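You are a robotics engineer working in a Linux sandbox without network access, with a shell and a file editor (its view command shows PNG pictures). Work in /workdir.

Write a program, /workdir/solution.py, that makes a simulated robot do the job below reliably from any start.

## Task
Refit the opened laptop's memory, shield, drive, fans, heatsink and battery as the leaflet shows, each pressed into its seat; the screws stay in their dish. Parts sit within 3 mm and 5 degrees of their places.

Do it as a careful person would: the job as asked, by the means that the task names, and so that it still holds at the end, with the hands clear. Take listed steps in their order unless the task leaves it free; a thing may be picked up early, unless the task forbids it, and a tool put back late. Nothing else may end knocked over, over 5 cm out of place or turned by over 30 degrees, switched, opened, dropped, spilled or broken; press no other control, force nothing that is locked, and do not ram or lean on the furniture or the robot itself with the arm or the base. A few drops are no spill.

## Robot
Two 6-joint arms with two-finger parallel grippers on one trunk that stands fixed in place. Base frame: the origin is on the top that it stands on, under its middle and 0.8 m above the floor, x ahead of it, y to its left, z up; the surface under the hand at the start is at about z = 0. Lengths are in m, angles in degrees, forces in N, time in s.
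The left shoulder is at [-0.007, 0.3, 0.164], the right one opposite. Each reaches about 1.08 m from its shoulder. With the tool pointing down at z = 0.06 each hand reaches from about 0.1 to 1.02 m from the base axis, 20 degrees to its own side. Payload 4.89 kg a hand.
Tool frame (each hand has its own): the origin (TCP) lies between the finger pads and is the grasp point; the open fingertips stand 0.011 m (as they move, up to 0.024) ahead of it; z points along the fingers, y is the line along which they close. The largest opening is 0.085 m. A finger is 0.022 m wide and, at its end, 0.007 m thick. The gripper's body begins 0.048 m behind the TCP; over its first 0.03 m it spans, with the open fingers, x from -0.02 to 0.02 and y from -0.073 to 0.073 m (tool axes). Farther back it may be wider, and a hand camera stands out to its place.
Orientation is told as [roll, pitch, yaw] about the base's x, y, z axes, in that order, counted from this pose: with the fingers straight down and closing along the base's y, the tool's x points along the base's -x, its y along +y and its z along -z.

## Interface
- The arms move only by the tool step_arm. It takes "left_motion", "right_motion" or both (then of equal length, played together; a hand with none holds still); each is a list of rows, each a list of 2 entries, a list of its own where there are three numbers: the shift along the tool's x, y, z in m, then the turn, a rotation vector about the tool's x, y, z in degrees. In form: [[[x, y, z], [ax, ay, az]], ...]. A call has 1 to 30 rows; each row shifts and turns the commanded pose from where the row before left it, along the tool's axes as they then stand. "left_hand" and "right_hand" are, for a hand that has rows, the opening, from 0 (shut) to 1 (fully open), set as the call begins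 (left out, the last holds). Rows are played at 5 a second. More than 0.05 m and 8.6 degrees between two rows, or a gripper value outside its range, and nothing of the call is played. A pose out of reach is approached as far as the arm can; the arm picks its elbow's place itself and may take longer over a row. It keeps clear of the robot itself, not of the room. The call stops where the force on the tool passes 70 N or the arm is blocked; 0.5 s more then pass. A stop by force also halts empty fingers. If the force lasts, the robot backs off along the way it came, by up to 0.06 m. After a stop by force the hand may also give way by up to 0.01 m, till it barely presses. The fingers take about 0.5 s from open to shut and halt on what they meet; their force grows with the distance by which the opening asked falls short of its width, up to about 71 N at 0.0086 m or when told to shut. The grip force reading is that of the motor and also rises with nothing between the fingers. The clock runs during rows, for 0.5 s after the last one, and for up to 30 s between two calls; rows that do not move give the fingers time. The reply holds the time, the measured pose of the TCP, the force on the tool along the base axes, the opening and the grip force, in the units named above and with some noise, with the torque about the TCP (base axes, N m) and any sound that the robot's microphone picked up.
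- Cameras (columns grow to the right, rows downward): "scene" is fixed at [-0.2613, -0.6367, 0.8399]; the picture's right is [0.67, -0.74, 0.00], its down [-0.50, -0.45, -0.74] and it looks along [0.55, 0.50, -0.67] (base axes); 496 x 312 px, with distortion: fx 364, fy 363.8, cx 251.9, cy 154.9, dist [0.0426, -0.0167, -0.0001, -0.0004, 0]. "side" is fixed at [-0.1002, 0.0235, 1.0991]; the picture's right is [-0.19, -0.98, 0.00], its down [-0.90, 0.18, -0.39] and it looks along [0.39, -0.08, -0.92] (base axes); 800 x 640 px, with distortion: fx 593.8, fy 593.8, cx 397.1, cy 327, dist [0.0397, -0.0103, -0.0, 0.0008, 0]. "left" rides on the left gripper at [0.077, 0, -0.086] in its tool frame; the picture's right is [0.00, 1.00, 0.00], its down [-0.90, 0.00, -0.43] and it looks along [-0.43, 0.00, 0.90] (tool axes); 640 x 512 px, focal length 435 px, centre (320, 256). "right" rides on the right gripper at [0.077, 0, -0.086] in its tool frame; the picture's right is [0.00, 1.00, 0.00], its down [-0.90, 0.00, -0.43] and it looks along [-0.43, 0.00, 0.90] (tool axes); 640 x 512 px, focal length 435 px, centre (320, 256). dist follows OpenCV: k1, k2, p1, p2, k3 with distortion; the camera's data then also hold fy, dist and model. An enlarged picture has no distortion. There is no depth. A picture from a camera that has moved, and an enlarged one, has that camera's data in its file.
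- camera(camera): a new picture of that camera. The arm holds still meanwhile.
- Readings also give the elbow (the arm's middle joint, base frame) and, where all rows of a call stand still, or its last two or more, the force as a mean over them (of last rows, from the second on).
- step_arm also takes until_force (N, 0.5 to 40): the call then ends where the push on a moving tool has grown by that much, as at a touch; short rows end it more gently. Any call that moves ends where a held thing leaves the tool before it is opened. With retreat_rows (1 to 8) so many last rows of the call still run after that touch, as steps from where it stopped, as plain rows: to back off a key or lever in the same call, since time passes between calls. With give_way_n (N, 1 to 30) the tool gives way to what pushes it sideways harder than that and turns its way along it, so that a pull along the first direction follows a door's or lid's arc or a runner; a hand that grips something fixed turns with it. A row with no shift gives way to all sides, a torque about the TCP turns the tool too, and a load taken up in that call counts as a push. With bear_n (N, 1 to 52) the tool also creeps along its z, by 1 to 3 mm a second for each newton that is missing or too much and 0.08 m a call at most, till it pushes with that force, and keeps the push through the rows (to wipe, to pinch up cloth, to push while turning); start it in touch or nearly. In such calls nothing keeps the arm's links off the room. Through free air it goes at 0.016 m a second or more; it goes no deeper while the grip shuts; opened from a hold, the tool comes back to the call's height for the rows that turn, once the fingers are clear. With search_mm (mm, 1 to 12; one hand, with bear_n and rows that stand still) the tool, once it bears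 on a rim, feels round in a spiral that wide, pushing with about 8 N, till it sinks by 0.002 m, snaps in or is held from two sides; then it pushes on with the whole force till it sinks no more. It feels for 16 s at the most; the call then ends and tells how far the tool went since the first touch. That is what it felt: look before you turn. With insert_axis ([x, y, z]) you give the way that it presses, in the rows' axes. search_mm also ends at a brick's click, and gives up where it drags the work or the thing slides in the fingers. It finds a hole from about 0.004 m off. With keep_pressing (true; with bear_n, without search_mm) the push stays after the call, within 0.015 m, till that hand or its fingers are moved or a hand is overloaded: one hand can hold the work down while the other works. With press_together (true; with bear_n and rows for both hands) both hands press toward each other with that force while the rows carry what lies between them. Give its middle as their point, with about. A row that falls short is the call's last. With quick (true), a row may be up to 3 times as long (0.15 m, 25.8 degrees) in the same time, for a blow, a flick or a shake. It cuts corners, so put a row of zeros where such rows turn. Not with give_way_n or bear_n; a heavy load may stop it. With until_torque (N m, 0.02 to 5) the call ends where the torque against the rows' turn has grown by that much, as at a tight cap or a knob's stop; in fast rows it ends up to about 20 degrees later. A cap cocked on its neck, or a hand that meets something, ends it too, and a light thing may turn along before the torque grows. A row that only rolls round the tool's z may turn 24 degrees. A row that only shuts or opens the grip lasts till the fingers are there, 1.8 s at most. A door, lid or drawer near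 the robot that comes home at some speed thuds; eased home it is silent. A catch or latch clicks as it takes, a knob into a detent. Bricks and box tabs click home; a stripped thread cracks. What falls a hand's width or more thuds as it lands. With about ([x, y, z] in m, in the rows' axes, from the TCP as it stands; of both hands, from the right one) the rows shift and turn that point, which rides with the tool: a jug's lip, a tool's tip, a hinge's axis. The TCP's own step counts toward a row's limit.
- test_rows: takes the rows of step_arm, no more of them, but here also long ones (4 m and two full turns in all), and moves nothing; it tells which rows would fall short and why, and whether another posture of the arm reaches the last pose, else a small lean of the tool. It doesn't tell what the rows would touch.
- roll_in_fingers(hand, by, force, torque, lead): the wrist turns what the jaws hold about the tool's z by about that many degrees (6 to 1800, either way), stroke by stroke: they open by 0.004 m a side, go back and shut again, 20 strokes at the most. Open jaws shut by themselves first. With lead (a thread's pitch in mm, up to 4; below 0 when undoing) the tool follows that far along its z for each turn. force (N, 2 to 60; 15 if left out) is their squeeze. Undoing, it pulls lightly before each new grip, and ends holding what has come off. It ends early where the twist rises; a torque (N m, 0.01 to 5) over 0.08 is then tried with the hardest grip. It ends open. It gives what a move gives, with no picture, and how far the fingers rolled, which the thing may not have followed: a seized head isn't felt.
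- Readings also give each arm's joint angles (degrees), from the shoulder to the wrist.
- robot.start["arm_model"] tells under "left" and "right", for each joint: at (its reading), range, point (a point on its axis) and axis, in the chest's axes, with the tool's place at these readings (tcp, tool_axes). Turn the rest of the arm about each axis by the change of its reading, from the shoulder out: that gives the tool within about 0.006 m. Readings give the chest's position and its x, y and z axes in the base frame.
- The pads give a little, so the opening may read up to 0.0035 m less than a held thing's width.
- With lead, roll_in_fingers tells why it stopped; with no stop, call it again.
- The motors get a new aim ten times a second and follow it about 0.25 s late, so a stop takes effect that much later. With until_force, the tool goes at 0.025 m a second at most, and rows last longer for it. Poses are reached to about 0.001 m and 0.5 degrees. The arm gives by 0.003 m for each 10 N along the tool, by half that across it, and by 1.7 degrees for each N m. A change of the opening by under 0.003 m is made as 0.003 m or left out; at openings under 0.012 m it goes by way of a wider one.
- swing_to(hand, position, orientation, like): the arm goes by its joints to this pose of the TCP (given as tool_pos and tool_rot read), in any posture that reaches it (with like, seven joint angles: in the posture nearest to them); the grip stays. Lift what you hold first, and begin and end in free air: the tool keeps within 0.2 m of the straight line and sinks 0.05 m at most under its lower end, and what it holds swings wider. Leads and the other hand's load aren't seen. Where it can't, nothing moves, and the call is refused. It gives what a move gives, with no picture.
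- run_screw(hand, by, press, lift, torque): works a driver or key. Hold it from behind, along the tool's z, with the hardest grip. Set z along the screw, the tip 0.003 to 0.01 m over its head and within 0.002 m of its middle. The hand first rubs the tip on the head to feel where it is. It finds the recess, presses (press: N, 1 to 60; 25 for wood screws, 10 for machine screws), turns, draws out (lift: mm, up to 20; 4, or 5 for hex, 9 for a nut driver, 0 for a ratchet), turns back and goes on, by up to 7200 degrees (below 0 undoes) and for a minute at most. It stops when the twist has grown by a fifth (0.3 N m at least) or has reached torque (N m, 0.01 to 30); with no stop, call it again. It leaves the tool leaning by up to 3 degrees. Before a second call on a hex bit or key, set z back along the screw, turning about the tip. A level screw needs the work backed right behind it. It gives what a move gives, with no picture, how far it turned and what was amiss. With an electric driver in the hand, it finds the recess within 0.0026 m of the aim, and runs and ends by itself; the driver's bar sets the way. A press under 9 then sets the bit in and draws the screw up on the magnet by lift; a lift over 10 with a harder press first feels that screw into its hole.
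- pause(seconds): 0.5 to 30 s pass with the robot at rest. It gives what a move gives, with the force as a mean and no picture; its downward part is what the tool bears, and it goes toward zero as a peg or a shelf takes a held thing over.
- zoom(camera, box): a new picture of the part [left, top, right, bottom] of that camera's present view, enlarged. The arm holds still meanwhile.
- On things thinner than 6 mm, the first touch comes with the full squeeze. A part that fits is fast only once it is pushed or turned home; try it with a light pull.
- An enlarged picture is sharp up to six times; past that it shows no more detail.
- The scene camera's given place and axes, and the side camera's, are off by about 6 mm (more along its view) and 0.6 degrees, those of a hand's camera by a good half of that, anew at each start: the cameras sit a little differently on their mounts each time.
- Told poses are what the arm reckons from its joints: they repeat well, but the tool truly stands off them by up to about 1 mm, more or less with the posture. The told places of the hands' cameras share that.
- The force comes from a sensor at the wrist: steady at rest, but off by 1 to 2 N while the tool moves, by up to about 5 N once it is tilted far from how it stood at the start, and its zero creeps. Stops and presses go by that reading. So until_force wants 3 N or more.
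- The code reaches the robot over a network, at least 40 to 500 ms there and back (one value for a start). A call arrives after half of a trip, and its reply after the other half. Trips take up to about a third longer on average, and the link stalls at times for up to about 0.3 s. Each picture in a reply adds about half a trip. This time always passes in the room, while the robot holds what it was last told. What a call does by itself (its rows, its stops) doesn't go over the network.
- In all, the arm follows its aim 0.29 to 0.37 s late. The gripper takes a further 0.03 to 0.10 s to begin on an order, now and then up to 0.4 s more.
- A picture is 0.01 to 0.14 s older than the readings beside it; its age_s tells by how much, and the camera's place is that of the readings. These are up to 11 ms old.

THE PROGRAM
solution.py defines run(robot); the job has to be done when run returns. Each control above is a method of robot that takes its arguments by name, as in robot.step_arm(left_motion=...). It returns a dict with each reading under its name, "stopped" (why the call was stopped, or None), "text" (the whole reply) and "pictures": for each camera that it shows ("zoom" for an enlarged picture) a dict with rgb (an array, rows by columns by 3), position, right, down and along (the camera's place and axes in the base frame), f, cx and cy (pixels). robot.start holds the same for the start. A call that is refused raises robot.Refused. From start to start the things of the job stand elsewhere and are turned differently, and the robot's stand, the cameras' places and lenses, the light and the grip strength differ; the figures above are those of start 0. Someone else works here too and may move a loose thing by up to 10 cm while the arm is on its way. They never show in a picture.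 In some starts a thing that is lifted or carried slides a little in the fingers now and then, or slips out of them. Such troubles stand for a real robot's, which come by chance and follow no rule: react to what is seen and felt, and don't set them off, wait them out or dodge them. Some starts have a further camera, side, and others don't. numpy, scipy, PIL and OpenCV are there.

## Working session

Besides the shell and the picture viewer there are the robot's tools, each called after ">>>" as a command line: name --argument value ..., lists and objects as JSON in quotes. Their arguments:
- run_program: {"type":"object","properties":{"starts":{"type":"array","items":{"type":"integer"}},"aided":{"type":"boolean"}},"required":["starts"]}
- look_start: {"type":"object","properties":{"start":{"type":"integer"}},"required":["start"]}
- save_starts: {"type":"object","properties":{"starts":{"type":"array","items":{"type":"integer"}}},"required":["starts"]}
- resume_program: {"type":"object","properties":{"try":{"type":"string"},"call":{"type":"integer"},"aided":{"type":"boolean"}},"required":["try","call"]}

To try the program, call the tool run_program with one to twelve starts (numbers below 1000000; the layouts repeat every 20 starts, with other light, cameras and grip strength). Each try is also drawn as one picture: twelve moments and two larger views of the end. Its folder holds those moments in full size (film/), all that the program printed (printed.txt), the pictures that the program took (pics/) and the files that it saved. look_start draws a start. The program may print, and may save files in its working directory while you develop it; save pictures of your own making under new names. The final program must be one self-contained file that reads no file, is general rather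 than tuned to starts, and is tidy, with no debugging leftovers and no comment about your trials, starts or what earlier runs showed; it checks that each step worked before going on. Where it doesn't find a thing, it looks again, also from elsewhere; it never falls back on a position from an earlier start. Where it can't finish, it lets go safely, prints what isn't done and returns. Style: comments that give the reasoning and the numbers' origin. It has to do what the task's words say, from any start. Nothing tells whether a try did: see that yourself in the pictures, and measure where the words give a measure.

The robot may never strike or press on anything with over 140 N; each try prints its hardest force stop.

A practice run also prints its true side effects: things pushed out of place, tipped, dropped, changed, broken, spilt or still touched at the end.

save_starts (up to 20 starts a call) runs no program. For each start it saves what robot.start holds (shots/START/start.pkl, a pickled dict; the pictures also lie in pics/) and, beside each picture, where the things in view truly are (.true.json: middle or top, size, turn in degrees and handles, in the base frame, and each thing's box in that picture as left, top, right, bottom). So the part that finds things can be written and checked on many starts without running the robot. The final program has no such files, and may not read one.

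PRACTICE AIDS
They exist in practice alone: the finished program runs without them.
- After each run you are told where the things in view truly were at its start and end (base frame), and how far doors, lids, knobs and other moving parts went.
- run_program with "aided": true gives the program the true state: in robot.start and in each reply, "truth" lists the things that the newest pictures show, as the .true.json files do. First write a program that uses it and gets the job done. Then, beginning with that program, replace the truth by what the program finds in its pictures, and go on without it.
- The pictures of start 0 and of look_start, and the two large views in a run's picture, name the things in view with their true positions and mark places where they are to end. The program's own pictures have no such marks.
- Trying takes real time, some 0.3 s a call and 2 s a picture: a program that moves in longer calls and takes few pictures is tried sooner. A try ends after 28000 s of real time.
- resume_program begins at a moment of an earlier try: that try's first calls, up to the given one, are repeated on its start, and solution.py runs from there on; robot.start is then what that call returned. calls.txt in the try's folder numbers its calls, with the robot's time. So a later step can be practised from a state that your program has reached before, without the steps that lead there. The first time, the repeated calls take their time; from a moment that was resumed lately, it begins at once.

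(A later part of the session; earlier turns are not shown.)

```bash
cd /workdir && ls && wc -l src/*.py && cat src/a_head.py src/d_arm.py
```

```text
ba.py
ba_bat.pkl
ba_lap.pkl
ba_parts.pkl
dv.py
e1.py
e10.py
e11.py
e12.py
e13.py
e14.py
e2.py
e3.py
e4.py
e5.py
e6.py
e7.py
e8.py
e9.py
extra.py
hm.py
lg.sh
mk.sh
mk1.py
mk2.py
mk3.py
mont.py
olib.py
pics
po.pkl
res.py
rf.py
rf1.py
rf2.py
rf3.py
rf4.py
rm.py
runs
shots
solution.py
src
start0
sv.py
t1.py
t2.py
t3.py
t4.pkl
t4.py
t5.py
t6.py
t7.py
tab.py
v
xlib.py
   78 src/a_head.py
   45 src/b_draw0.py
   97 src/b_draw1.py
  172 src/c_vision.py
  185 src/d_arm.py
  374 src/e_job.py
  165 src/m0.py
   72 src/z_dev.py
 1188 total
import contextlib
import itertools
import re

import cv2
import numpy as np
from scipy import fft
from scipy.optimize import least_squares
from scipy.spatial.transform import Rotation

MM = 0.001
UP = np.array([0., 0., 1.])


class Trouble(Exception):
    """A step did not work; the message says how."""


class Slip(Trouble):
    """The robot ended a move because what it held seemed to leave the fingers."""


# ---------------------------------------------------------------- poses (4 x 4, metres, degrees)

def frame(position=(0, 0, 0), turn=(0, 0, 0)):
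    """The pose with this origin, turned by this rotation vector."""
    pose = np.eye(4)
    pose[:3, :3] = Rotation.from_rotvec(turn, degrees=True).as_matrix()
    pose[:3, 3] = position
    return pose


def level(position, yaw=0.):
    return frame(position, UP * yaw)


def leaning(position, yaw, lean, roll=0.):
    """A pose from the angles in which the robot tells its tool's orientation."""
    return frame(position, Rotation.from_euler('xyz', [roll, lean, yaw], degrees=True).as_rotvec(degrees=True))


def raised(pose, height):
    return frame(UP * height) @ pose


def inverse(pose):
    return np.linalg.inv(pose)


def carry(pose, points):
    return np.asarray(points, float) @ pose[:3, :3].T + pose[:3, 3]


def turn_of(pose):
    return Rotation.from_matrix(pose[:3, :3]).as_rotvec(degrees=True)


def yaw_of(pose):
    return np.degrees(np.arctan2(pose[1, 0], pose[0, 0]))


def tilt_of(pose):
    return np.degrees(np.arccos(min(1., pose[2, 2])))


def flat(pose):
    return level(pose[:3, 3], yaw_of(pose))


def wrap(angle):
    return (angle + 180) % 360 - 180


def tip_ahead(width):
    """How far the fingertips stand ahead of the TCP: they swing on 55 mm links (24 mm shut, 11 mm open)."""
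    return np.sqrt(0.055 ** 2 - (width / 2 - 0.006) ** 2) - 0.0307


# ---------------------------------------------------------------- the arms
# A hand's frame is its tool frame turned half round y: z points up the fingers, and yaw 0, lean 0 is straight down.

TO_TOOL = np.array([-1, 1, -1])
STILL = [[0, 0, 0], [0, 0, 0]]
OPEN, FINGER = 0.085, 0.022  # the widest opening, and a finger's breadth
TOUCH = 3.5  # N, just over the force reading's error in motion
CAMERA = np.array([-0.077, 0, 0.086])  # the hand camera's place in the hand's frame
# Shoulder to wrist, in m: the elbow folds to 164 degrees, and the two links are 0.82 m long.
SHORTEST, LONGEST = 0.166, 0.79


class Link:
    """The line to the robot: its latest readings, and every sound so far."""

    def __init__(self, robot):
        self.robot, self.now, self.sounds = robot, robot.start, []

    def call(self, name, **arguments):
        try:
            reply = getattr(self.robot, name)(**arguments)
        except self.robot.Refused as refusal:
            raise Trouble(f'{name} was refused: {refusal}') from refusal
        self.now = {**self.now, **reply}
        for text in reply['text'].splitlines():
            if text.startswith('heard'):
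                self.sounds += re.findall('snap|pop', text)
        return reply


class Arm:
    def __init__(self, link, name):
        self.link, self.name = link, name
        self.side = 1 if name == 'left' else -1
        start = link.robot.start
        self.base = np.add(start['chest position'], start['arm_model'][name]['point'][0])
        self.mount, self.calibrated = np.eye(4), False

    def read(self, what):
        return self.link.now[f'{self.name}_{what}']

    @property
    def pose(self):
        return leaning(self.read('tool_pos'), *self.read('tool_rot')[::-1])

    @property
    def width(self):
        return self.read('grip_width')

    @property
    def tip(self):
        return carry(self.pose, -UP * tip_ahead(self.width))

    def look(self):
        picture = self.link.call('camera', camera=self.name)['pictures'][self.name]
        return View(picture, self.mount, self.pose, self.width)

    def posture(self, pose):
        """The heading of the arm's plane, and the span from shoulder to wrist, that a pose needs.

        From the arm model: the wrist is 0.242 m up the hand, 0.134 m beside the arm's plane, on a 0.1 m link.
        """
        wrist = carry(pose, UP * 0.242) - self.base
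        heading = np.arctan2(wrist[1], wrist[0]) + self.side * np.arcsin(min(1, 0.134 / np.hypot(*wrist[:2])))
        ahead = np.array([np.cos(heading), np.sin(heading), 0])
        link = np.cross(np.cross(UP, ahead), pose[:3, 2])
        wrist -= 0.1 * link / np.linalg.norm(link)
        return np.degrees(heading), np.hypot(wrist @ ahead, wrist[2]) if wrist @ ahead > 0.05 else 0.

    def reaches(self, pose):
        heading, span = self.posture(pose)
        x, _, z = carry(pose, UP * 0.242)
        # A shelf hangs over the bench from x = 0.5, at z = 0.5, and the wrist is 0.08 m thick.
        return (SHORTEST + 0.004 < span < LONGEST and abs(wrap(yaw_of(pose) - heading)) < 165
                and (x < 0.42 or z < 0.41))

    def unwound(self, pose):
        """Position, yaw, lean and roll, with the yaw counted as the last joint has to turn for it."""
        roll, lean, yaw = Rotation.from_matrix(pose[:3, :3]).as_euler('xyz', degrees=True)
        heading = self.posture(pose)[0]
        return np.r_[pose[:3, 3], heading + wrap(yaw - heading), lean, roll]

    def rows(self, rows, width=None, **options):
        """Plays the rows; gives why the robot stopped them, or None."""
        if width is not None:
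            options[f'{self.name}_hand'] = float(np.clip(width / OPEN, 0, 1))
        for first in range(0, len(rows), 30):
            stopped = self.link.call('step_arm', **{f'{self.name}_motion': rows[first:first + 30]}, **options)['stopped']
            if stopped:
                return stopped

    def row(self, shift, turn=(0, 0, 0)):
        """The row for a shift and a turn along the base's axes."""
        return [(TO_TOOL * (np.asarray(step) @ self.pose[:3, :3])).tolist() for step in (shift, turn)]

    def follow(self, poses, width=None, **options):
        steps = [inverse(a) @ b for a, b in zip([self.pose] + poses, poses)]
        rows = [[(TO_TOOL * step[:3, 3]).tolist(), (TO_TOOL * turn_of(step)).tolist()] for step in steps]
        stopped = self.rows(rows + [STILL], width, **options)
        # Out of reach the arm falls short without a word, so its arrival is checked.
        if np.linalg.norm(self.pose[:3, 3] - poses[-1][:3, 3]) > 0.005:
            kind = Slip if 'left the tool' in (stopped or '') else Trouble
            raise kind(f'the {self.name} hand did not arrive ({stopped or "out of reach"})')

    def move(self, goal, width=None, stride=0.035, **options):
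        """A straight move, bent outward where the arm could not fold enough."""
        start, end = self.unwound(self.pose), self.unwound(goal)
        count = max(np.linalg.norm((end - start)[:3]) / stride, np.linalg.norm((end - start)[3:]) / (200 * stride))
        poses = [leaning(step[:3], *step[3:]) for step in np.linspace(start, end, int(count) + 2)[1:]]
        for pose in poses:
            outward = pose[:2, 3] - self.base[:2]
            while self.posture(pose)[1] < SHORTEST:
                pose[:2, 3] += 0.002 * outward / np.linalg.norm(outward)
        self.follow(poses, width, **options)

    def travel(self, goal, height, width=None, stride=0.035):
        """Up, across with the TCP at least this high, and down."""
        for pose in self.pose, goal:
            if pose[2, 3] < height - 0.005:
                self.move(raised(pose, height - pose[2, 3]), None if pose is not goal else width, stride)
        self.move(goal, width, stride)

    def settle(self, goal):
        """The last millimetres: the arm takes aims in whole millimetres and half degrees, so only those are asked."""
        for _ in range(4):
            shift = np.round((goal - self.pose)[:3, 3] / (1.05 * MM)) * MM
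            turn = np.round(turn_of(goal @ inverse(self.pose)) / 0.55) * 0.5
            if not (shift.any() or turn.any()):
                return
            self.rows([self.row(shift, turn), STILL])

    def descend(self, goal):
        """To a pose close over something: in line with it first, then down, and no farther than a touch."""
        above = raised(goal, self.pose[2, 3] - goal[2, 3])
        if np.linalg.norm((above - self.pose)[:2, 3]) > 0.002 or np.linalg.norm(turn_of(above @ inverse(self.pose))) > 1:
            self.move(above, stride=0.006)
        if not self.lower(self.pose[2, 3] - goal[2, 3], 0.003):
            self.settle(goal)

    def shift(self, way, stride=0.01, width=None, **options):
        count = int(np.linalg.norm(way) / stride) + 1
        return self.rows([self.row(np.divide(way, count))] * count, width, **options)

    def lower(self, depth, stride=0.001):
        """Straight down by whole millimetres; gives whether it touched something on the way."""
        return depth > 0.5 * MM and bool(self.shift(-UP * round(depth, 3), stride, until_force=TOUCH))

    def fingers(self, width):
        self.rows([STILL] * 3, width)

    def around(self, radius, bearing, height=0.28):
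        return level(carry(level(self.base * [1, 1, 0], bearing), (radius, 0, height)), bearing)

    def swing(self, bearing):
        """Round its own base on a tight circle, which stays in front of the shelf and above the bench's things."""
        start = np.degrees(np.arctan2(*(self.pose[:2, 3] - self.base[:2])[::-1]))
        height = max(self.pose[2, 3], 0.12)
        self.travel(self.around(0.3, start, height), height, OPEN)
        self.move(self.around(0.3, start))
        self.follow([self.around(0.3, step) for step in np.linspace(start, bearing, int(abs(bearing - start) / 7) + 2)[1:]])

    def park(self):
        """Out to its side, so that the other arm can work right up to this one's base."""
        self.swing(125 * self.side)
        self.move(self.around(0.45, 130 * self.side))

    def unpark(self):
        self.swing(0)

    def draw_back(self):
        """Out from under the shelf, level, and outward so that the hands do not meet."""
        back = self.pose[0, 3] - 0.34
        if back > 0:
            self.move(frame((-back, 0.4 * back * self.side, 0)) @ self.pose)

    def lookout(self, point, distance, yaw=0.):
        """A pose in reach from which the point shows above the fingers, or None."""
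        for lean in (12, 20, 28, 4, -4, -12, -20, -28):
            pose = leaning((0, 0, 0), yaw, lean)
            # The upper middle of the picture lies 14 degrees ahead of the fingers' direction.
            pose[:3, 3] = point - carry(pose, CAMERA + distance * np.array([0.24, 0, -0.97]))
            if self.reaches(pose):
                return pose
```

```bash
cd /workdir && cat src/e_job.py
```

```text
# ---------------------------------------------------------------- the parts
# Outlines alone fit look-alikes too (a blue module, a black drive, the shield's own bed), and fit either way round.
# These tests tell them apart; each ratio lies between what the thing itself gives and what they give.

def green_board(colours):
    red, green, blue = np.median(colours(-10, -6, -25, 25), 0)
    return green > 1.1 * max(red, blue)


def teal_with_contacts(colours):
    red, green, blue = np.median(colours(-4, 4, -25, 25), 0)
    return min(green, blue) > 1.3 * red and np.median(colours(-8, 8, 38.3, 38.8)[:, 0]) > 1.5 * red


def plain_with_mark(colours):
    lid = colours(-16, -2, -30, 30).mean(1)
    mark, around = colours(3, 7, -8.5, -5.5), colours(-1, 11, -13, -1)
    return lid.std() < 0.15 * lid.mean() and np.median(mark) < 0.95 * np.median(around)


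def brown_plate(colours):
    plate, hub = np.median(colours(-42, -28, -12, 12), 0), np.median(colours(-7, 7, -7, 7), 0)
    return plate[0] / plate[2] > 1.17 * hub[0] / hub[2]  # against the grey hub, which shares the light's colour


def black_plate(colours):
    return not brown_plate(colours)


def dark_with_label(colours):
    return np.median(colours(-12, 12, -127, -97)) > 2 * np.median(colours(-25, 25, -85, -50))


class Part:
    """Lengths are given in mm.

    seat: of the part's origin in the laptop, once it has snapped in. grip: x, y and yaw of the hand on the part.
    width: between the pads there. squeeze: how much narrower the jaws are asked to be, at about 7 N a millimetre.
    release: the height over the seat at which the fingertips are just clear of what stands beside it.
    presses: where to push it home. carry: the height of its top on the way.
    """

    def __init__(self, name, drawing, test, seat, grip, width, release, presses, squeeze=2.8, carry=52):
        self.name, self.drawing, self.test = name, drawing, test
        self.seat = level(np.multiply(seat, MM))
        self.grip = level((grip[0] * MM, grip[1] * MM, -OVERLAP), grip[2])
        self.width, self.squeeze, self.release, self.carry = np.multiply((width, squeeze, release, carry), MM)
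        self.presses = np.multiply(presses, MM)

    def hold(self, turn, lean):
        """The hand's pose in the part's frame, turned half round or not, and leaning about the closing line."""
        # A leaning finger reaches down with one corner; the strip of pad that meets the part is centred on the grip.
        corner = np.sign(lean) * FINGER / 2
        strip = np.sign(lean) * min(FINGER, OVERLAP / np.tan(np.radians(abs(lean) or 1))) / 2
        return (self.grip @ level((0, 0, 0), turn) @ frame((strip, 0, 0), (0, lean, 0))
                @ frame((-corner, 0, tip_ahead(self.width))))

    def looks_right(self, view, pose):
        return self.test is None or self.test(lambda *patch: view.colours(pose, *patch))


OVERLAP = 0.0043  # of the fingertips below a part's top: under 3 mm they slide off, and its rest is 5 mm down

# In the leaflet's order. Seats: screw holes over their bosses, the rest as the leaflet's view from above has them.
PARTS = [
    Part('memory', MEMORY, green_board, (-73, 29.9, 12.1), (0, 0, 0), 67.2, 4, [(2, 0, 0.9)]),
    Part('drive', DRIVE, teal_with_contacts, (-110.9, -4.4, 12.8), (0, 0, 0), 80, 5.5, [(0, 0, 0)]),
    Part('shield', SHIELD, plain_with_mark, (-75, 29.9, 14.4), (0, 0, 0), 74, 2, [(0, 0, 0)]),
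    Part('brown fan', BROWN_FAN, brown_plate, (-15.9, 118.1, 14.2), (-6.2, -2.7, 1.2), 69.3, 1, [(-28, 0, 0)]),
    Part('black fan', BLACK_FAN, black_plate, (-17.8, -115.1, 14.2), (-6.2, 2.3, -1.5), 70.8, 1, [(-28, 0, 0)]),
    Part('heatsink', HEATSINK, None, (-37.9, -1.4, 14.2), (-44.1, -89, 90.6), 16, 0, [(12.5, 0, -0.4)], squeeze=6),
    # The battery passes over an antenna lead that stands 50 mm high.
    Part('battery', BATTERY, dark_with_label, (74.6, -3.2, 14.2), (0, 0, 90), 62, 0, [(0, 0, 0)], squeeze=5, carry=68),
]


# ---------------------------------------------------------------- finding things

LIKELY = 0.45  # share of fitting edges worth a closer look: clutter gives about 0.4, the thing itself 0.55 to 1
CLEAR = 0.09  # TCP height at which the empty fingers pass over everything on the bench


class Bench:
    """What is known of the laptop and the parts, and the means to look for them."""

    def __init__(self, robot):
        self.link = Link(robot)
        self.arms = [Arm(self.link, 'left'), Arm(self.link, 'right')]
        self.laptop = None
        self.places = {}  # where each part was last seen
        self.seated = {}  # where each fitted part sits in the laptop
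        self.overviews = {}  # the latest picture of each strip of the bench

    def use(self, arm):
        if arm is not self.arm:
            self.arm.park()
            self.arm = arm
            arm.unpark()

    def covers(self, laptop):
        return [(part.drawing, laptop @ pose) for part, pose in self.seated.items()]

    def look_at(self, point, distance, yaws, count):
        """Up to count pictures of a point, from the first of these yaws that are in reach."""
        poses = [self.arm.lookout(point, distance, yaw) for yaw in yaws]
        views = []
        for pose in [pose for pose in poses if pose is not None][:count]:
            self.arm.travel(pose, CLEAR, OPEN)
            views.append(self.arm.look())
        return views

    def wide_views(self, last):
        """Pictures in which to search: round where a thing was last, those at hand, then the whole bench anew."""
        if last is not None:
            for yaws in (0, 30, -30), (60, -60):
                yield from self.look_at(last[:3, 3], 0.3, yaws, 1)
        yield from list(self.overviews.values())
        # One picture spans 0.5 m of the bench. Strips not yet seen come first.
        strips = [(0, -0.3), (0, 0.2), (0, 0.5), (0, 0.8), (0, -0.05), (1, -0.55), (1, -0.8)]
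        for number, y in sorted(strips, key=lambda strip: strip in self.overviews):
            self.use(self.arms[number])
            self.arm.travel(leaning((0.3, y, 0.3), 0, 12), CLEAR, OPEN)
            self.overviews[number, y] = self.arm.look()
            yield self.overviews[number, y]

    def spot_laptop(self, view):
        for start in view.anywhere(LAPTOP, 0, 2):
            pose, share = fit(LAPTOP, start, [view], self.covers(start), play=(0.006, 1.5), whole=0.3)
            if share > LIKELY:
                return pose

    @staticmethod
    def spot_part(part, view):
        starts = [start @ level((0, 0, 0), turn) for start in view.anywhere(part.drawing, 0.015, 6) for turn in (0, 180)]
        found = [fit(part.drawing, start, [view], play=(0.006, 3), whole=0.8) for start in starts]
        found = [(pose, share) for pose, share in found if share > LIKELY and part.looks_right(view, pose)]
        return max(found, key=lambda item: item[1])[0] if found else None

    def find_laptop(self):
        last = self.laptop
        if last is None or not self.calibrate(last):
            guesses = (self.spot_laptop(view) for view in self.wide_views(last))
            if not any(self.calibrate(guess) for guess in guesses if guess is not None):
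                raise Trouble('the laptop is nowhere to be seen')

    def calibrate(self, guess):
        """Measures the laptop and how the camera sits on the hand: it lies flat, in one place, in every view."""
        arm, sightings = self.arm, []
        for view in self.look_at(carry(guess, (-0.02, 0, 0.01)), 0.25, (-70, 0, 70, -35, 35), 3):
            seen, share = locate(LAPTOP, guess, [view], 0.02, 4, self.covers(guess), play=(0.005, 1))
            if share > LIKELY:
                sightings.append((view.told, inverse(view.camera) @ seen))
        if len(sightings) < 3:
            return False
        corners = np.array([(x, y, 0.01) for x in (-0.08, 0.06) for y in (-0.1, 0.1)])

        def posed(x):
            return frame(x[:3] * MM, x[3:6]), level(guess[:3, 3] * [1, 1, 0] + x[6:9] * MM, yaw_of(guess) + x[9])

        def gaps(x):
            mount, laptop = posed(x)
            return np.ravel([carry(told @ mount @ seen, corners) - carry(laptop, corners) for told, seen in sightings])

        # The mount is good to about 4 mm and 0.4 degrees, a sighting to 0.4 mm, the bench's height to 0.2 mm.
        x = least_squares(lambda x: np.r_[gaps(x) / (0.4 * MM), x[:3] / 4, x[3:6] / 0.4, x[8] / 0.2], np.zeros(10)).x
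        if abs(gaps(x)).max() > 0.002:  # it was moved between the pictures
            return False
        arm.mount[:], self.laptop = posed(x)
        arm.calibrated = True
        return True

    def sight_laptop(self, views, covers):
        pose, share = locate(LAPTOP, self.laptop, views, 0.006, 2, self.covers(self.laptop) + covers,
                             play=(0.0007, 0.15), whole=0.08)
        if share < LIKELY:
            self.arm.calibrated = False  # so that it is looked for afresh
            raise Trouble('the laptop is not where it was')
        self.laptop = pose

    def plan(self, part, pose):
        """The arm, and its pose on the part, that reach both the part and its seat with the least lean."""
        options = []
        for arm, turn, lean in itertools.product(self.arms, (0, 180), range(-28, 29, 2)):
            hold = part.hold(turn, lean)
            hands = [flat(pose) @ hold, self.laptop @ part.seat @ hold]
            if all(arm.reaches(raised(hand, height)) for hand in hands for height in (0, 0.07)):
                # With the camera on the robot's side of the hand it stays clear of the leaflet.
                behind = sum(max(0, abs(yaw_of(hand)) - 100) for hand in hands)
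                options.append((abs(lean) + 6 * (arm is not self.arm) + 0.2 * behind + turn / 1000, arm, hold))
        return min(options, key=lambda option: option[0])[1:] if options else (self.arm, None)

    def find(self, part):
        """Two close pictures of the part; its pose is then in places."""
        last = self.places.get(part)
        guesses = itertools.chain([last], (self.spot_part(part, view) for view in self.wide_views(last)))
        for guess in guesses:
            if guess is None:
                continue
            self.use(self.plan(part, guess)[0])
            if not self.arm.calibrated:
                self.find_laptop()
            views = self.look_at(guess[:3, 3], max(0.19, 1.6 * part.drawing.size), (-30, 30, 0, -60, 60), 2)
            if len(views) == 2:
                pose, share = locate(part.drawing, guess, views, 0.015, 8, play=(0.006, 3))
                if share > LIKELY and any(part.looks_right(view, pose) for view in views):
                    self.places[part] = pose
                    return views
        raise Trouble(f'the {part.name} is nowhere to be seen')


# ---------------------------------------------------------------- the job

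class Job(Bench):
    def __init__(self, robot):
        super().__init__(robot)
        self.taken = None  # the hand's pose where it took what it now holds

    def offset(self, part, pose):
        return inverse(self.laptop @ part.seat) @ pose

    def inspect(self, part):
        """Finds the part; gives two pictures of it, and its offset from its seat."""
        views = self.find(part)
        pose = self.places[part]
        if np.linalg.norm(self.offset(part, pose)[:3, 3]) < 0.03:
            self.sight_laptop(views, [(part.drawing, pose)])
        return views, self.offset(part, pose)

    def feel(self, part):
        if abs(self.arm.width - part.width) > 0.003 or self.arm.read('grasp_force') < 3:
            raise Trouble(f'the {part.name} is not between the fingers')

    def pick(self, part, hold, views):
        """Takes the part; gives its pose in the hand's frame."""
        arm = self.arm
        arm.travel(raised(self.places[part] @ hold, 0.024), CLEAR, min(part.width + 0.009, OPEN))
        close = arm.look()
        if fit(part.drawing, self.places[part], [close])[1] < LIKELY:
            raise Trouble(f'the {part.name} is not where it was')
        pose = self.places[part] = locate(part.drawing, self.places[part], views + [close], 0.003, 3)[0]
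        goal = (pose if tilt_of(pose) > 1.5 else flat(pose)) @ hold  # a lesser tilt may be the measurement's
        arm.move(raised(goal, 0.011), stride=0.004)
        arm.settle(raised(goal, 0.011))
        arm.lower(0.011)
        if arm.pose[2, 3] - goal[2, 3] > 0.004:
            raise Trouble(f'the fingers find no room beside the {part.name}')
        arm.fingers(part.width - part.squeeze)
        self.feel(part)
        self.taken = arm.pose
        held = inverse(arm.pose) @ pose
        arm.shift(UP * 0.008, 0.002)
        self.bring(part, held, raised(pose, max(0.02, part.carry - pose[2, 3])), 0.01)
        return self.sight_held(part, held, arm.look())

    def bring(self, part, held, pose, stride):
        """Moves the held part to a pose. A jolt may be taken for its loss, so the fingers are asked before giving up."""
        for _ in range(3):
            try:
                self.arm.move(pose @ inverse(held), stride=stride)
                return
            except Slip:
                pass
            finally:
                self.places[part] = self.arm.pose @ held
                self.feel(part)
        raise Trouble(f'the {part.name} keeps shifting in the fingers')

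    def sight_held(self, part, held, view):
        self.feel(part)
        hand = self.arm.pose
        pose, share = locate(part.drawing, hand @ held, [view], 0.006, 6, play=(0.0005, 0.7), whole=0.1)
        if share < 0.35:
            raise Trouble(f'the {part.name} does not show in the hand as it was taken')
        return inverse(hand) @ pose

    def sight_both(self, part, held):
        """The part's pose in the hand, and the laptop's, from one picture, so that the arm's errors cancel."""
        view = self.arm.look()
        held = self.sight_held(part, held, view)
        self.sight_laptop([view], [(part.drawing, self.arm.pose @ held)])
        return held

    def place(self, part, held):
        arm = self.arm
        start, seat = flat(arm.pose @ held), self.laptop @ part.seat
        start[2, 3] = height = max(start[2, 3], part.carry)
        # The leaflet stands just behind the laptop: first toward the robot, and any big turn over the laptop's middle.
        stops = [frame((min(0, seat[0, 3] - start[0, 3]), 0, 0)) @ start]
        if part.drawing.size > 0.1 and abs(wrap(yaw_of(start) - yaw_of(seat))) > 15:
            stops += [level((*self.laptop[:2, 3], height), yaw_of(pose)) for pose in (start, seat)]
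        for stop in stops + [raised(seat, height - seat[2, 3])]:
            self.bring(part, held, stop, 0.02)
        held = self.sight_both(part, held)
        for height in part.release + 0.01, part.release + 0.003:
            for _ in range(4):
                goal = raised(self.laptop @ part.seat, height) @ inverse(held)
                arm.descend(goal)
                held = self.sight_both(part, held)
                offset = self.offset(part, arm.pose @ held)
                if abs(offset[:2, 3]).max() < 0.65 * MM and abs(yaw_of(offset)) < 0.4:
                    break
        arm.lower(offset[2, 3] - part.release)
        self.places[part] = arm.pose @ held
        self.let_go()

    def let_go(self):
        """Opens only a little before rising: a finger that met the rim would push the loose laptop along."""
        self.taken = None
        self.arm.fingers(self.arm.width + 0.004)
        self.arm.shift(UP * 0.04)

    def recover(self):
        """After a trouble: what is still held goes back to where it was taken, and the hand comes up empty."""
        arm = self.arm
        if self.taken is not None and arm.read('grasp_force') > 3:
            with contextlib.suppress(Trouble):
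                arm.travel(raised(self.taken, 0.01), self.taken[2, 3] + 0.04, stride=0.02)
            arm.lower(arm.tip[2], 0.002)
        self.let_go()

    def press(self, part, hold):
        """Pushes on the part with the shut fingertips; gives whether it was heard to snap in."""
        arm, pose, heard = self.arm, self.places[part], len(self.link.sounds)
        for spot in part.presses:
            goal = flat(pose) @ hold
            goal[:3, 3] = 0
            corner = FINGER / 2 * np.sign(round(-goal[2, 0], 1))
            goal[:3, 3] = carry(pose, spot) - carry(goal, (corner, 0, -tip_ahead(0)))
            arm.travel(raised(goal, 0.02), CLEAR, 0)
            arm.descend(raised(goal, 0.005))
            arm.lower(0.01)
            # Push fits take up to 45 N; the lesser push spares those that need less.
            for force in (25, 50):
                if 'snap' not in self.link.sounds[heard:]:
                    arm.rows([STILL] * 8, bear_n=force, insert_axis=arm.row(-UP)[0])
            arm.shift(UP * 0.03, 0.005)
            if 'snap' in self.link.sounds[heard:]:
                return True
        return False

    def refit(self, part):
        """Looks, does what the part's place calls for, and looks again, until it sits in its seat."""
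        snapped = False
        for _ in range(6):
            try:
                views, offset = self.inspect(part)
                near = np.linalg.norm(offset[:2, 3]) < 0.0022 and abs(yaw_of(offset)) < 3.5
                if near and snapped:
                    self.seated[part] = part.seat @ offset
                    return
                hold = self.plan(part, self.places[part])[1]
                if hold is None:
                    raise Trouble(f'neither hand reaches both the {part.name} and its seat')
                if near:
                    snapped = self.press(part, hold)
                    if not snapped:
                        raise SystemError('no snap')
                else:
                    self.place(part, self.pick(part, hold, views))
            except Trouble as trouble:
                print(f'{part.name}: {trouble}')
                self.recover()
        raise Trouble(f'the {part.name} is not seated')


def run(robot):
    job = Job(robot)
    for arm in job.arms:
        arm.draw_back()
    job.arms[1].park()
    job.find_laptop()
    for part in PARTS:
        job.refit(part)
```

```bash
cd /workdir && cat src/c_vision.py src/z_dev.py && cat mk.sh res.py sv.py lg.sh
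```

```text
# ---------------------------------------------------------------- seeing

class View:
    """A picture from a hand camera, in which drawings can be searched for and measured."""

    def __init__(self, picture, mount, hand, width):
        self.rgb = cv2.GaussianBlur(picture['rgb'].astype(np.float32), (0, 0), 0.7)
        self.slopes = [cv2.Sobel(self.rgb, -1, *way, scale=1 / 8) for way in ((1, 0), (0, 1))]
        # Most of a picture is plain, so its lower quartile of slopes is the camera's grain.
        self.faint = max(1.0, 3 * np.percentile(np.hypot(*self.slopes).mean(2), 25))
        axes = np.stack([picture['right'], picture['down'], picture['along']], 1)
        self.told = frame(picture['position'], Rotation.from_matrix(axes).as_rotvec(degrees=True))
        self.mount = mount  # the camera's true place on the hand; shared, so calibrating mends old views too
        self.focal = picture['f']
        self.centre = np.array([picture['cx'], picture['cy']]) - 0.5
        self.clear = np.zeros(self.rgb.shape[:2], np.uint8)
        self.clear[3:-3, 3:-3] = 1
        for side in (-1, 1):
            finger = [(x, side * y, z) for x in (-0.012, 0.012) for y in (width / 2, width / 2 + 0.008)
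                      for z in (-tip_ahead(width), 0.02)]
            knuckle = [(x, side * y, 0.025) for x in (-0.015, 0.015) for y in (0.4 * width, width / 2 + 0.045)]
            self.block(self.clear, cv2.convexHull(np.float32(self.pixels(hand, finger + knuckle)))[:, 0])

    @property
    def camera(self):
        return self.told @ self.mount

    def pixels(self, pose, points):
        seen = carry(inverse(self.camera) @ pose, points)
        return self.centre + self.focal * seen[..., :2] / np.maximum(seen[..., 2:], 0.01)

    @staticmethod
    def block(mask, corners):
        corners = [np.int32(np.round(corners))]
        cv2.fillPoly(mask, corners, 0)
        cv2.polylines(mask, corners, True, 0, 7)

    def mask(self, covers):
        """The pixels that neither the fingers nor the (drawing, pose) pairs in covers hide."""
        mask = self.clear.copy()
        for drawing, pose in covers:
            self.block(mask, self.pixels(pose, drawing.outline))
        return mask

    @staticmethod
    def sample(image, pixels, how=cv2.INTER_LINEAR):
        return cv2.remap(image, np.float32(pixels), None, how)

    def colours(self, pose, x0, x1, y0, y1):
        """Red, green and blue at 49 spots of a patch (mm) on a thing's top."""
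        spots = np.stack(np.broadcast_arrays(np.linspace(x0, x1, 7)[None], np.linspace(y0, y1, 7)[:, None], 0), -1)
        return self.sample(self.rgb, self.pixels(pose, spots * MM)).reshape(-1, 3) + 1

    def search(self, drawing, guess, radius, turn, covers=(), count=1):
        """The likeliest poses within radius and turn of the guess, best first.

        The picture is laid flat at the thing's height, and its edge directions are correlated with the
        drawing's. Clutter has no favourite direction and sums to nothing, whatever the light.
        """
        pixel = (self.camera[2, 3] - guess[2, 3]) / self.focal
        cell = max(pixel, np.clip(radius / 8, drawing.size / 120, max(drawing.size / 40, 0.002)))
        half, span, fine = int(drawing.size / cell) + 2, int(radius / cell) + 1, round(cell / pixel)
        cells = 2 * (half + span) + 1
        axis = ((np.arange(cells * fine) + 0.5) / fine - cells / 2) * cell
        grid = np.stack(np.broadcast_arrays(axis[None], axis[:, None], np.median(drawing.points[:, 2])), -1)
        pixels = self.pixels(level(guess[:3, 3]), grid)
        flat = self.sample(self.rgb, pixels)
        slope = cv2.Sobel(flat, -1, 1, 0, scale=1 / 8) + 1j * cv2.Sobel(flat, -1, 0, 1, scale=1 / 8)
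        power = (abs(slope) ** 2).mean(2) + (2 * self.faint) ** 2
        maps = np.dstack([slope.mean(2) / np.sqrt(power), (slope ** 2).mean(2) / power]).view(np.float32)
        maps *= self.sample(self.mask(covers), pixels, cv2.INTER_NEAREST)[..., None]
        maps = cv2.GaussianBlur(cv2.resize(maps, (cells, cells), interpolation=cv2.INTER_AREA), (0, 0), 0.6)
        size = [fft.next_fast_len(cells)] * 2
        spectra = fft.fft2(maps.view(np.complex64).transpose(2, 0, 1), size)

        steps = int(np.radians(turn) * drawing.size / (1.5 * cell)) + 1
        yaws = np.linspace(-turn, turn, 2 * steps + 1)
        best, best_yaw = np.zeros((2, 2 * span + 1, 2 * span + 1))
        for yaw in yaws:
            axes = (level((0, 0, 0), yaw) @ guess)[:3, :3]
            spots = np.round(drawing.points @ axes[:2].T / cell).astype(int) + half
            outward = drawing.normals @ (axes[0] + 1j * axes[1])
            wanted = np.c_[-drawing.tones * outward, (drawing.tones == 0) * outward ** 2]
            pattern = np.zeros((2, 2 * half + 1, 2 * half + 1), np.complex64)
            np.add.at(pattern, (slice(None), spots[:, 1], spots[:, 0]), wanted.T)
            score = fft.ifft2((spectra * fft.fft2(pattern, size).conj()).sum(0)).real[:2 * span + 1, :2 * span + 1]
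            best_yaw[score > best] = yaw
            best = np.maximum(best, score)

        poses = []
        while len(poses) < count and best.max() > 0:
            row, column = np.unravel_index(best.argmax(), best.shape)
            pose = level((0, 0, 0), best_yaw[row, column]) @ guess
            pose[:3, 3] = guess[:3, 3] + cell * np.array([column - span, row - span, 0])
            # A wide search is coarse, too coarse to start a fit from.
            poses += self.search(drawing, pose, 2 * cell, 2 * (yaws[1] - yaws[0]), covers) if span > 16 else [pose]
            cv2.circle(best, (int(column), int(row)), 8, 0, -1)
        return poses

    def anywhere(self, drawing, height, count):
        """The likeliest poses in the whole picture, for a thing at about this height."""
        eye, way = self.camera[:3, 3], self.camera[:3, :3] @ [0, -0.2, 1]
        return self.search(drawing, level(eye + way * (height - eye[2]) / way[2]), 0.75 * eye[2], 180, count=count)

    def match(self, drawing, pose, reach, mask):
        """Looks across each drawn edge, reach pixels either way, for the edge in the picture.

        Gives the drawn points in sight, where each is seen, the way across it, and which were found.
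        """
        points = drawing.points.copy()
        eye = (inverse(pose) @ self.camera)[:3, 3]
        # Where a side wall faces the camera, the outline that shows is its lower edge.
        points[:, 2] -= drawing.walls * (((eye - points) * drawing.normals).sum(1) > 0)
        pixels = self.pixels(pose, points)
        sight = self.sample(mask, pixels[None], cv2.INTER_NEAREST)[0] > 0
        points, pixels, tones = points[sight], pixels[sight], drawing.tones[sight, None]
        if not sight.any():
            return points, pixels, pixels, sight[sight]
        along = self.pixels(pose, points + MM * np.cross(UP, drawing.normals[sight])) - pixels
        along /= np.linalg.norm(along, axis=1, keepdims=True)
        across = along[:, ::-1] * [-1, 1]
        offsets = np.arange(-reach - 1., reach + 2)
        rungs = pixels[:, None] + offsets[:, None] * across[:, None]
        slopes = np.stack([sum(self.sample(image, rungs + k * along[:, None], cv2.INTER_CUBIC) for k in (-2, 0, 2))
                           for image in self.slopes], -1) / 3
        rise, crosswise = (np.einsum('nkcd,nd->nkc', slopes, way) for way in (across, along))
        strength = np.where(tones, -tones * rise.mean(2), np.sqrt((rise ** 2).mean(2)))
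        before, here, after = strength[:, :-2], strength[:, 1:-1], strength[:, 2:]
        peaks = (here > before) & (here >= after) & (here > self.faint + 2 * abs(crosswise[:, 1:-1]).mean(2))
        merit = peaks * np.sqrt(abs(here)) * np.exp(-(offsets[1:-1] / (reach + 1)) ** 2)
        pick = np.arange(len(points)), merit.argmax(1)
        bend = np.minimum(before - 2 * here + after, -1e-6)[pick]
        shift = offsets[1:-1][pick[1]] + np.clip(0.5 * (before - after)[pick] / bend, -0.5, 0.5)
        return points, pixels + shift[:, None] * across, across, merit[pick] > 0


def fit(drawing, guess, views, covers=(), play=(0.002, 1.), whole=0.2):
    """Refines a pose by least squares over the edges; gives it with the share of them that fit.

    play is how far height (m) and tilt (degrees) are expected to differ from the guess. A few edges fit
    anywhere, so the share is counted out of at least the part whole of the drawing, in sight or not.
    """
    spread = [0.02, 0.02, play[0], play[1], play[1], 20.]
    masks = [view.mask(covers) for view in views]

    def posed(x):
        return guess @ frame(*np.split(x * spread, 2))

    def misses(x):
        pose = posed(x)
        return np.concatenate([((view.pixels(pose, points) - seen) * across).sum(1)[found]
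                               for view, (points, seen, across, found) in zip(views, matches)])

    def costs(x):
        # Stray edges count less and less; neighbouring points err together, so ten count as one.
        miss = misses(x) / (0.3 * reach)
        return np.r_[miss / (1 + miss ** 2) ** 0.4 / np.sqrt(10), x]

    x = np.zeros(6)
    for reach in (6, 4, 3, 2, 2):
        matches = [view.match(drawing, posed(x), reach, mask) for view, mask in zip(views, masks)]
        x = least_squares(costs, x, method='lm', max_nfev=50).x
    in_sight = sum(len(match[0]) for match in matches)
    return posed(x), (abs(misses(x)) < 1).sum() / max(in_sight, whole * len(drawing.points) * len(views))


def locate(drawing, guess, views, radius, turn, covers=(), **options):
    """The best fit near the guess, and its share: from the guess itself and from what a search turns up."""
    starts = [guess] + views[-1].search(drawing, guess, radius, turn, covers, count=2)
    return max((fit(drawing, start, views, covers, **options) for start in starts), key=lambda found: found[1])




# ======================================================================== development only
import pickle, time as _time, traceback
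np.set_printoptions(precision=2, suppress=True, linewidth=170)
DEV = dict(n=0, link=None, shots={}, states={}, cpu=0)
NAMES = {id(v): k for k, v in list(globals().items()) if isinstance(v, Drawing)}
def ps(T): return 'None' if T is None else '(%.2f %.2f %.2f | %.2f %.2f %.2f)' % (*T[:3, 3] * 1000, *turn_of(T))
def log(*a): print('%3d %6.1f' % (DEV['n'], DEV['link'].now['time_s'] if DEV['link'] else 0), *a, flush=True)
def _wrap(owner, name, after):
    old = getattr(owner, name) if not isinstance(owner, dict) else owner[name]
    def new(*a, **k):
        r = old(*a, **k); after(r, *a, **k); return r
    if isinstance(owner, dict): owner[name] = new
    else: setattr(owner, name, new)
def _call(r, link, name, **k):
    if DEV.get('job'): DEV['states'][DEV['n']] = snapshot(DEV['job'])
    DEV['n'] += 1; DEV['link'] = link; DEV['truth'] = r.get('truth') or DEV.get('truth')
    notes = [l[:90] for l in r['text'].split('\n') if l.startswith(('heard', 'stopped'))]
    if name == 'step_arm':
        h = 'left' if 'left_motion' in k else 'right'
        if notes or 'bear_n' in k or 'until_force' in k or (h + '_hand' in k and not np.any(k[h + '_motion'])):
            T = leaning(r[h + '_tool_pos'], *r[h + '_tool_rot'][::-1])
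            log('   ', h, {x: round(v, 3) for x, v in k.items() if isinstance(v, (int, float))}, 'tip', carry(T, -UP * tip_ahead(r[h + '_grip_width'])) * 1000, r[h + '_tool_rot'],
                'F', r[h + '_contact_force'], 'w', r[h + '_grip_width'], r[h + '_grasp_force'], [n[:22] + n[30:62] if n.startswith('stopped in') else n for n in notes] or '')
    if name == 'camera':
        DEV['pic'] = r['pictures'][k['camera']]
_wrap(Link, 'call', _call)
_wrap(Job, '__init__', lambda r, job, robot: DEV.update(job=job, link=job.link))
BY = {p.name: p for p in PARTS}
def snapshot(job):
    return pickle.dumps(dict(laptop=job.laptop, places={p.name: T for p, T in job.places.items()}, seated={p.name: T for p, T in job.seated.items()},
        arm=job.arm.name, arms={a.name: (a.mount, a.calibrated) for a in job.arms}))
def restore(robot, state, n):
    robot.start.setdefault('arm_model', {h: dict(point=[[0.06, y, -0.1639]]) for h, y in (('left', 0.42), ('right', -0.42))})
    job, s = Job(robot), pickle.loads(state); DEV['n'] = n
    job.laptop = s['laptop']; job.places = {BY[k]: T for k, T in s['places'].items()}; job.seated = {BY[k]: T for k, T in s['seated'].items()}
    for a in job.arms:
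        a.mount[:], a.calibrated = s['arms'][a.name]
        if a.name == s['arm']: job.arm = a
    return job
def truth(*names):
    for t in DEV['truth'] or []:
        if any(n in t['name'] for n in names) and 'blue' not in t['name']: log('   TRUE', t['name'], t['centre'], t.get('yaw'), t.get('tilt'), t.get('foot_top_z'))
def _look(v, arm):
    v.n = DEV['n']
    DEV['shots'][v.n] = dict(jpg=cv2.imencode('.png', DEV['pic']['rgb'])[1], cam={k: x for k, x in DEV['pic'].items() if k != 'rgb'}, arm=arm.name, hand=arm.pose, width=arm.width, mount=arm.mount.copy(), truth=DEV['truth'], fits=[])
_wrap(Arm, 'look', _look)
def _locate(r, drawing, guess, views, radius, turn, covers=(), **k):
    log('  locate', NAMES[id(drawing)], [v.n for v in views], ps(r[0]), '%.2f' % r[1], 'moved', ps(inverse(guess) @ r[0]))
    for v in views: DEV['shots'][v.n]['fits'].append(dict(name=NAMES[id(drawing)], pose=r[0], share=r[1], guess=guess, views=[v.n for v in views], covers=[(NAMES[id(d)], T) for d, T in covers], options=k, radius=radius, turn=turn))
_wrap(globals(), 'locate', _locate)
_wrap(Bench, 'spot_laptop', lambda r, job, v: log('  spot laptop', v.n, ps(r)))
_sp = Bench.spot_part
def _spot(part, v):
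    r = _sp(part, v); log('  spot', part.name, v.n, ps(r)); return r
Bench.spot_part = staticmethod(_spot)
_wrap(Bench, 'calibrate', lambda r, job, g: log('calibrated', r, job.arm.name, ps(job.arm.mount), 'laptop', ps(job.laptop)))
_wrap(Job, 'sight_both', lambda r, job, part, held: log(' offset', part.name, ps(job.offset(part, job.arm.pose @ r)), 'held', ps(r)))
_wrap(Job, 'inspect', lambda r, job, part: (log(' INSPECT', part.name, job.arm.name, ps(r[1])), truth(TRUE[part.name])))
_wrap(Job, 'refit', lambda r, job, part: log('==== SEATED', part.name, ps(inverse(part.seat) @ job.seated[part])))
TRUE = {'memory': 'memory module', 'drive': 'teal ssd', 'shield': 'shield', 'brown fan': 'brown cool', 'black fan': 'black cool', 'heatsink': 'heatsink', 'battery': 'laptop battery'}
_run = run
def run(robot):
    t = _time.time()
    try:
        globals().get('dev_run', _run)(robot)
    except Exception:
        print(traceback.format_exc(limit=-3))
    DEV['states'][DEV['n']] = snapshot(DEV['job'])
    pickle.dump(DEV['shots'], open('shots.pkl', 'wb')); pickle.dump(DEV['states'], open('states.pkl', 'wb'))
    log('END real %.0f s cpu %.0f' % (_time.time() - t, _time.process_time()), DEV['link'].sounds)
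#!/bin/sh
# mk.sh            final program;  mk.sh dev [extra.py]  with logging
cd /workdir
cat src/a_head.py src/b_draw0.py src/b_draw1.py src/c_vision.py src/d_arm.py src/e_job.py > solution.py
[ -n "$1" ] && cat src/z_dev.py $2 >> solution.py
python3 -c "import solution"
# res.py RUN CALL < body : builds solution.py that goes on from that call with the job's state
import sys,pickle,glob,os,textwrap
run,call=int(sys.argv[1]),int(sys.argv[2]); d=glob.glob('/workdir/runs/%03d_*'%run)[0]
st=pickle.load(open(d+'/states.pkl','rb'))[call]
open('/workdir/extra.py','w').write('\ndef dev_run(robot):\n    job = restore(robot, %r, %d); arm = job.arm\n'%(st,call)+textwrap.indent(sys.stdin.read(),'    '))
os.system('/workdir/mk.sh dev extra.py'); print(os.path.relpath(d,'/workdir'),call)
# show views of a run with their fits:  sv.py run n1 n2 ... [-c crop] [-k scale]
import sys,pickle,glob,cv2,numpy as np
import dv
from dv import *
def load(run):
    d=glob.glob('/workdir/runs/%03d_*'%int(run))[0]; return pickle.load(open(d+'/shots.pkl','rb'))
def view_of(s,mount=None):
    p=dict(s['cam']); p['rgb']=cv2.imdecode(s['jpg'],1)
    return View(p,s['mount'] if mount is None else mount,s['hand'],s['width'])
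if __name__=='__main__':
    a=sys.argv[1:]; raw='-r' in a; crop='-c' in a; k=2
    if '-k' in a: k=float(a[a.index('-k')+1]); del a[a.index('-k'):a.index('-k')+2]
    a=[x for x in a if x[0]!='-']; S=load(a[0]); ims=[]
    for n in map(int,a[1:]):
        s=S[n]; v=view_of(s); im=cv2.resize(np.uint8(255*(cv2.imdecode(s['jpg'],1)/255)**0.75),None,fx=k,fy=k,interpolation=cv2.INTER_CUBIC)[...,::-1].copy()
        if not raw:
            for f in s['fits']:
                im=overlay(v,getattr(dv,f['name']),f['pose'],k,[(getattr(dv,d),T) for d,T in f['covers']],im)
        ims.append(im)
    mont(ims,'v/a.png',min(len(ims),2 if len(ims)<5 else 3),None,a[1:])
#!/bin/sh
# lg.sh RUN[_startS] : the log without the noise
grep -v "  locate \|^    [~a-z^]\|^   *[~^]" /workdir/runs/*$1*/printed.txt | sed 's/stopped in row \([0-9]*\) (...../ROW\1/; s/the force on the tool changed by*/touch/' | cut -c1-175
```

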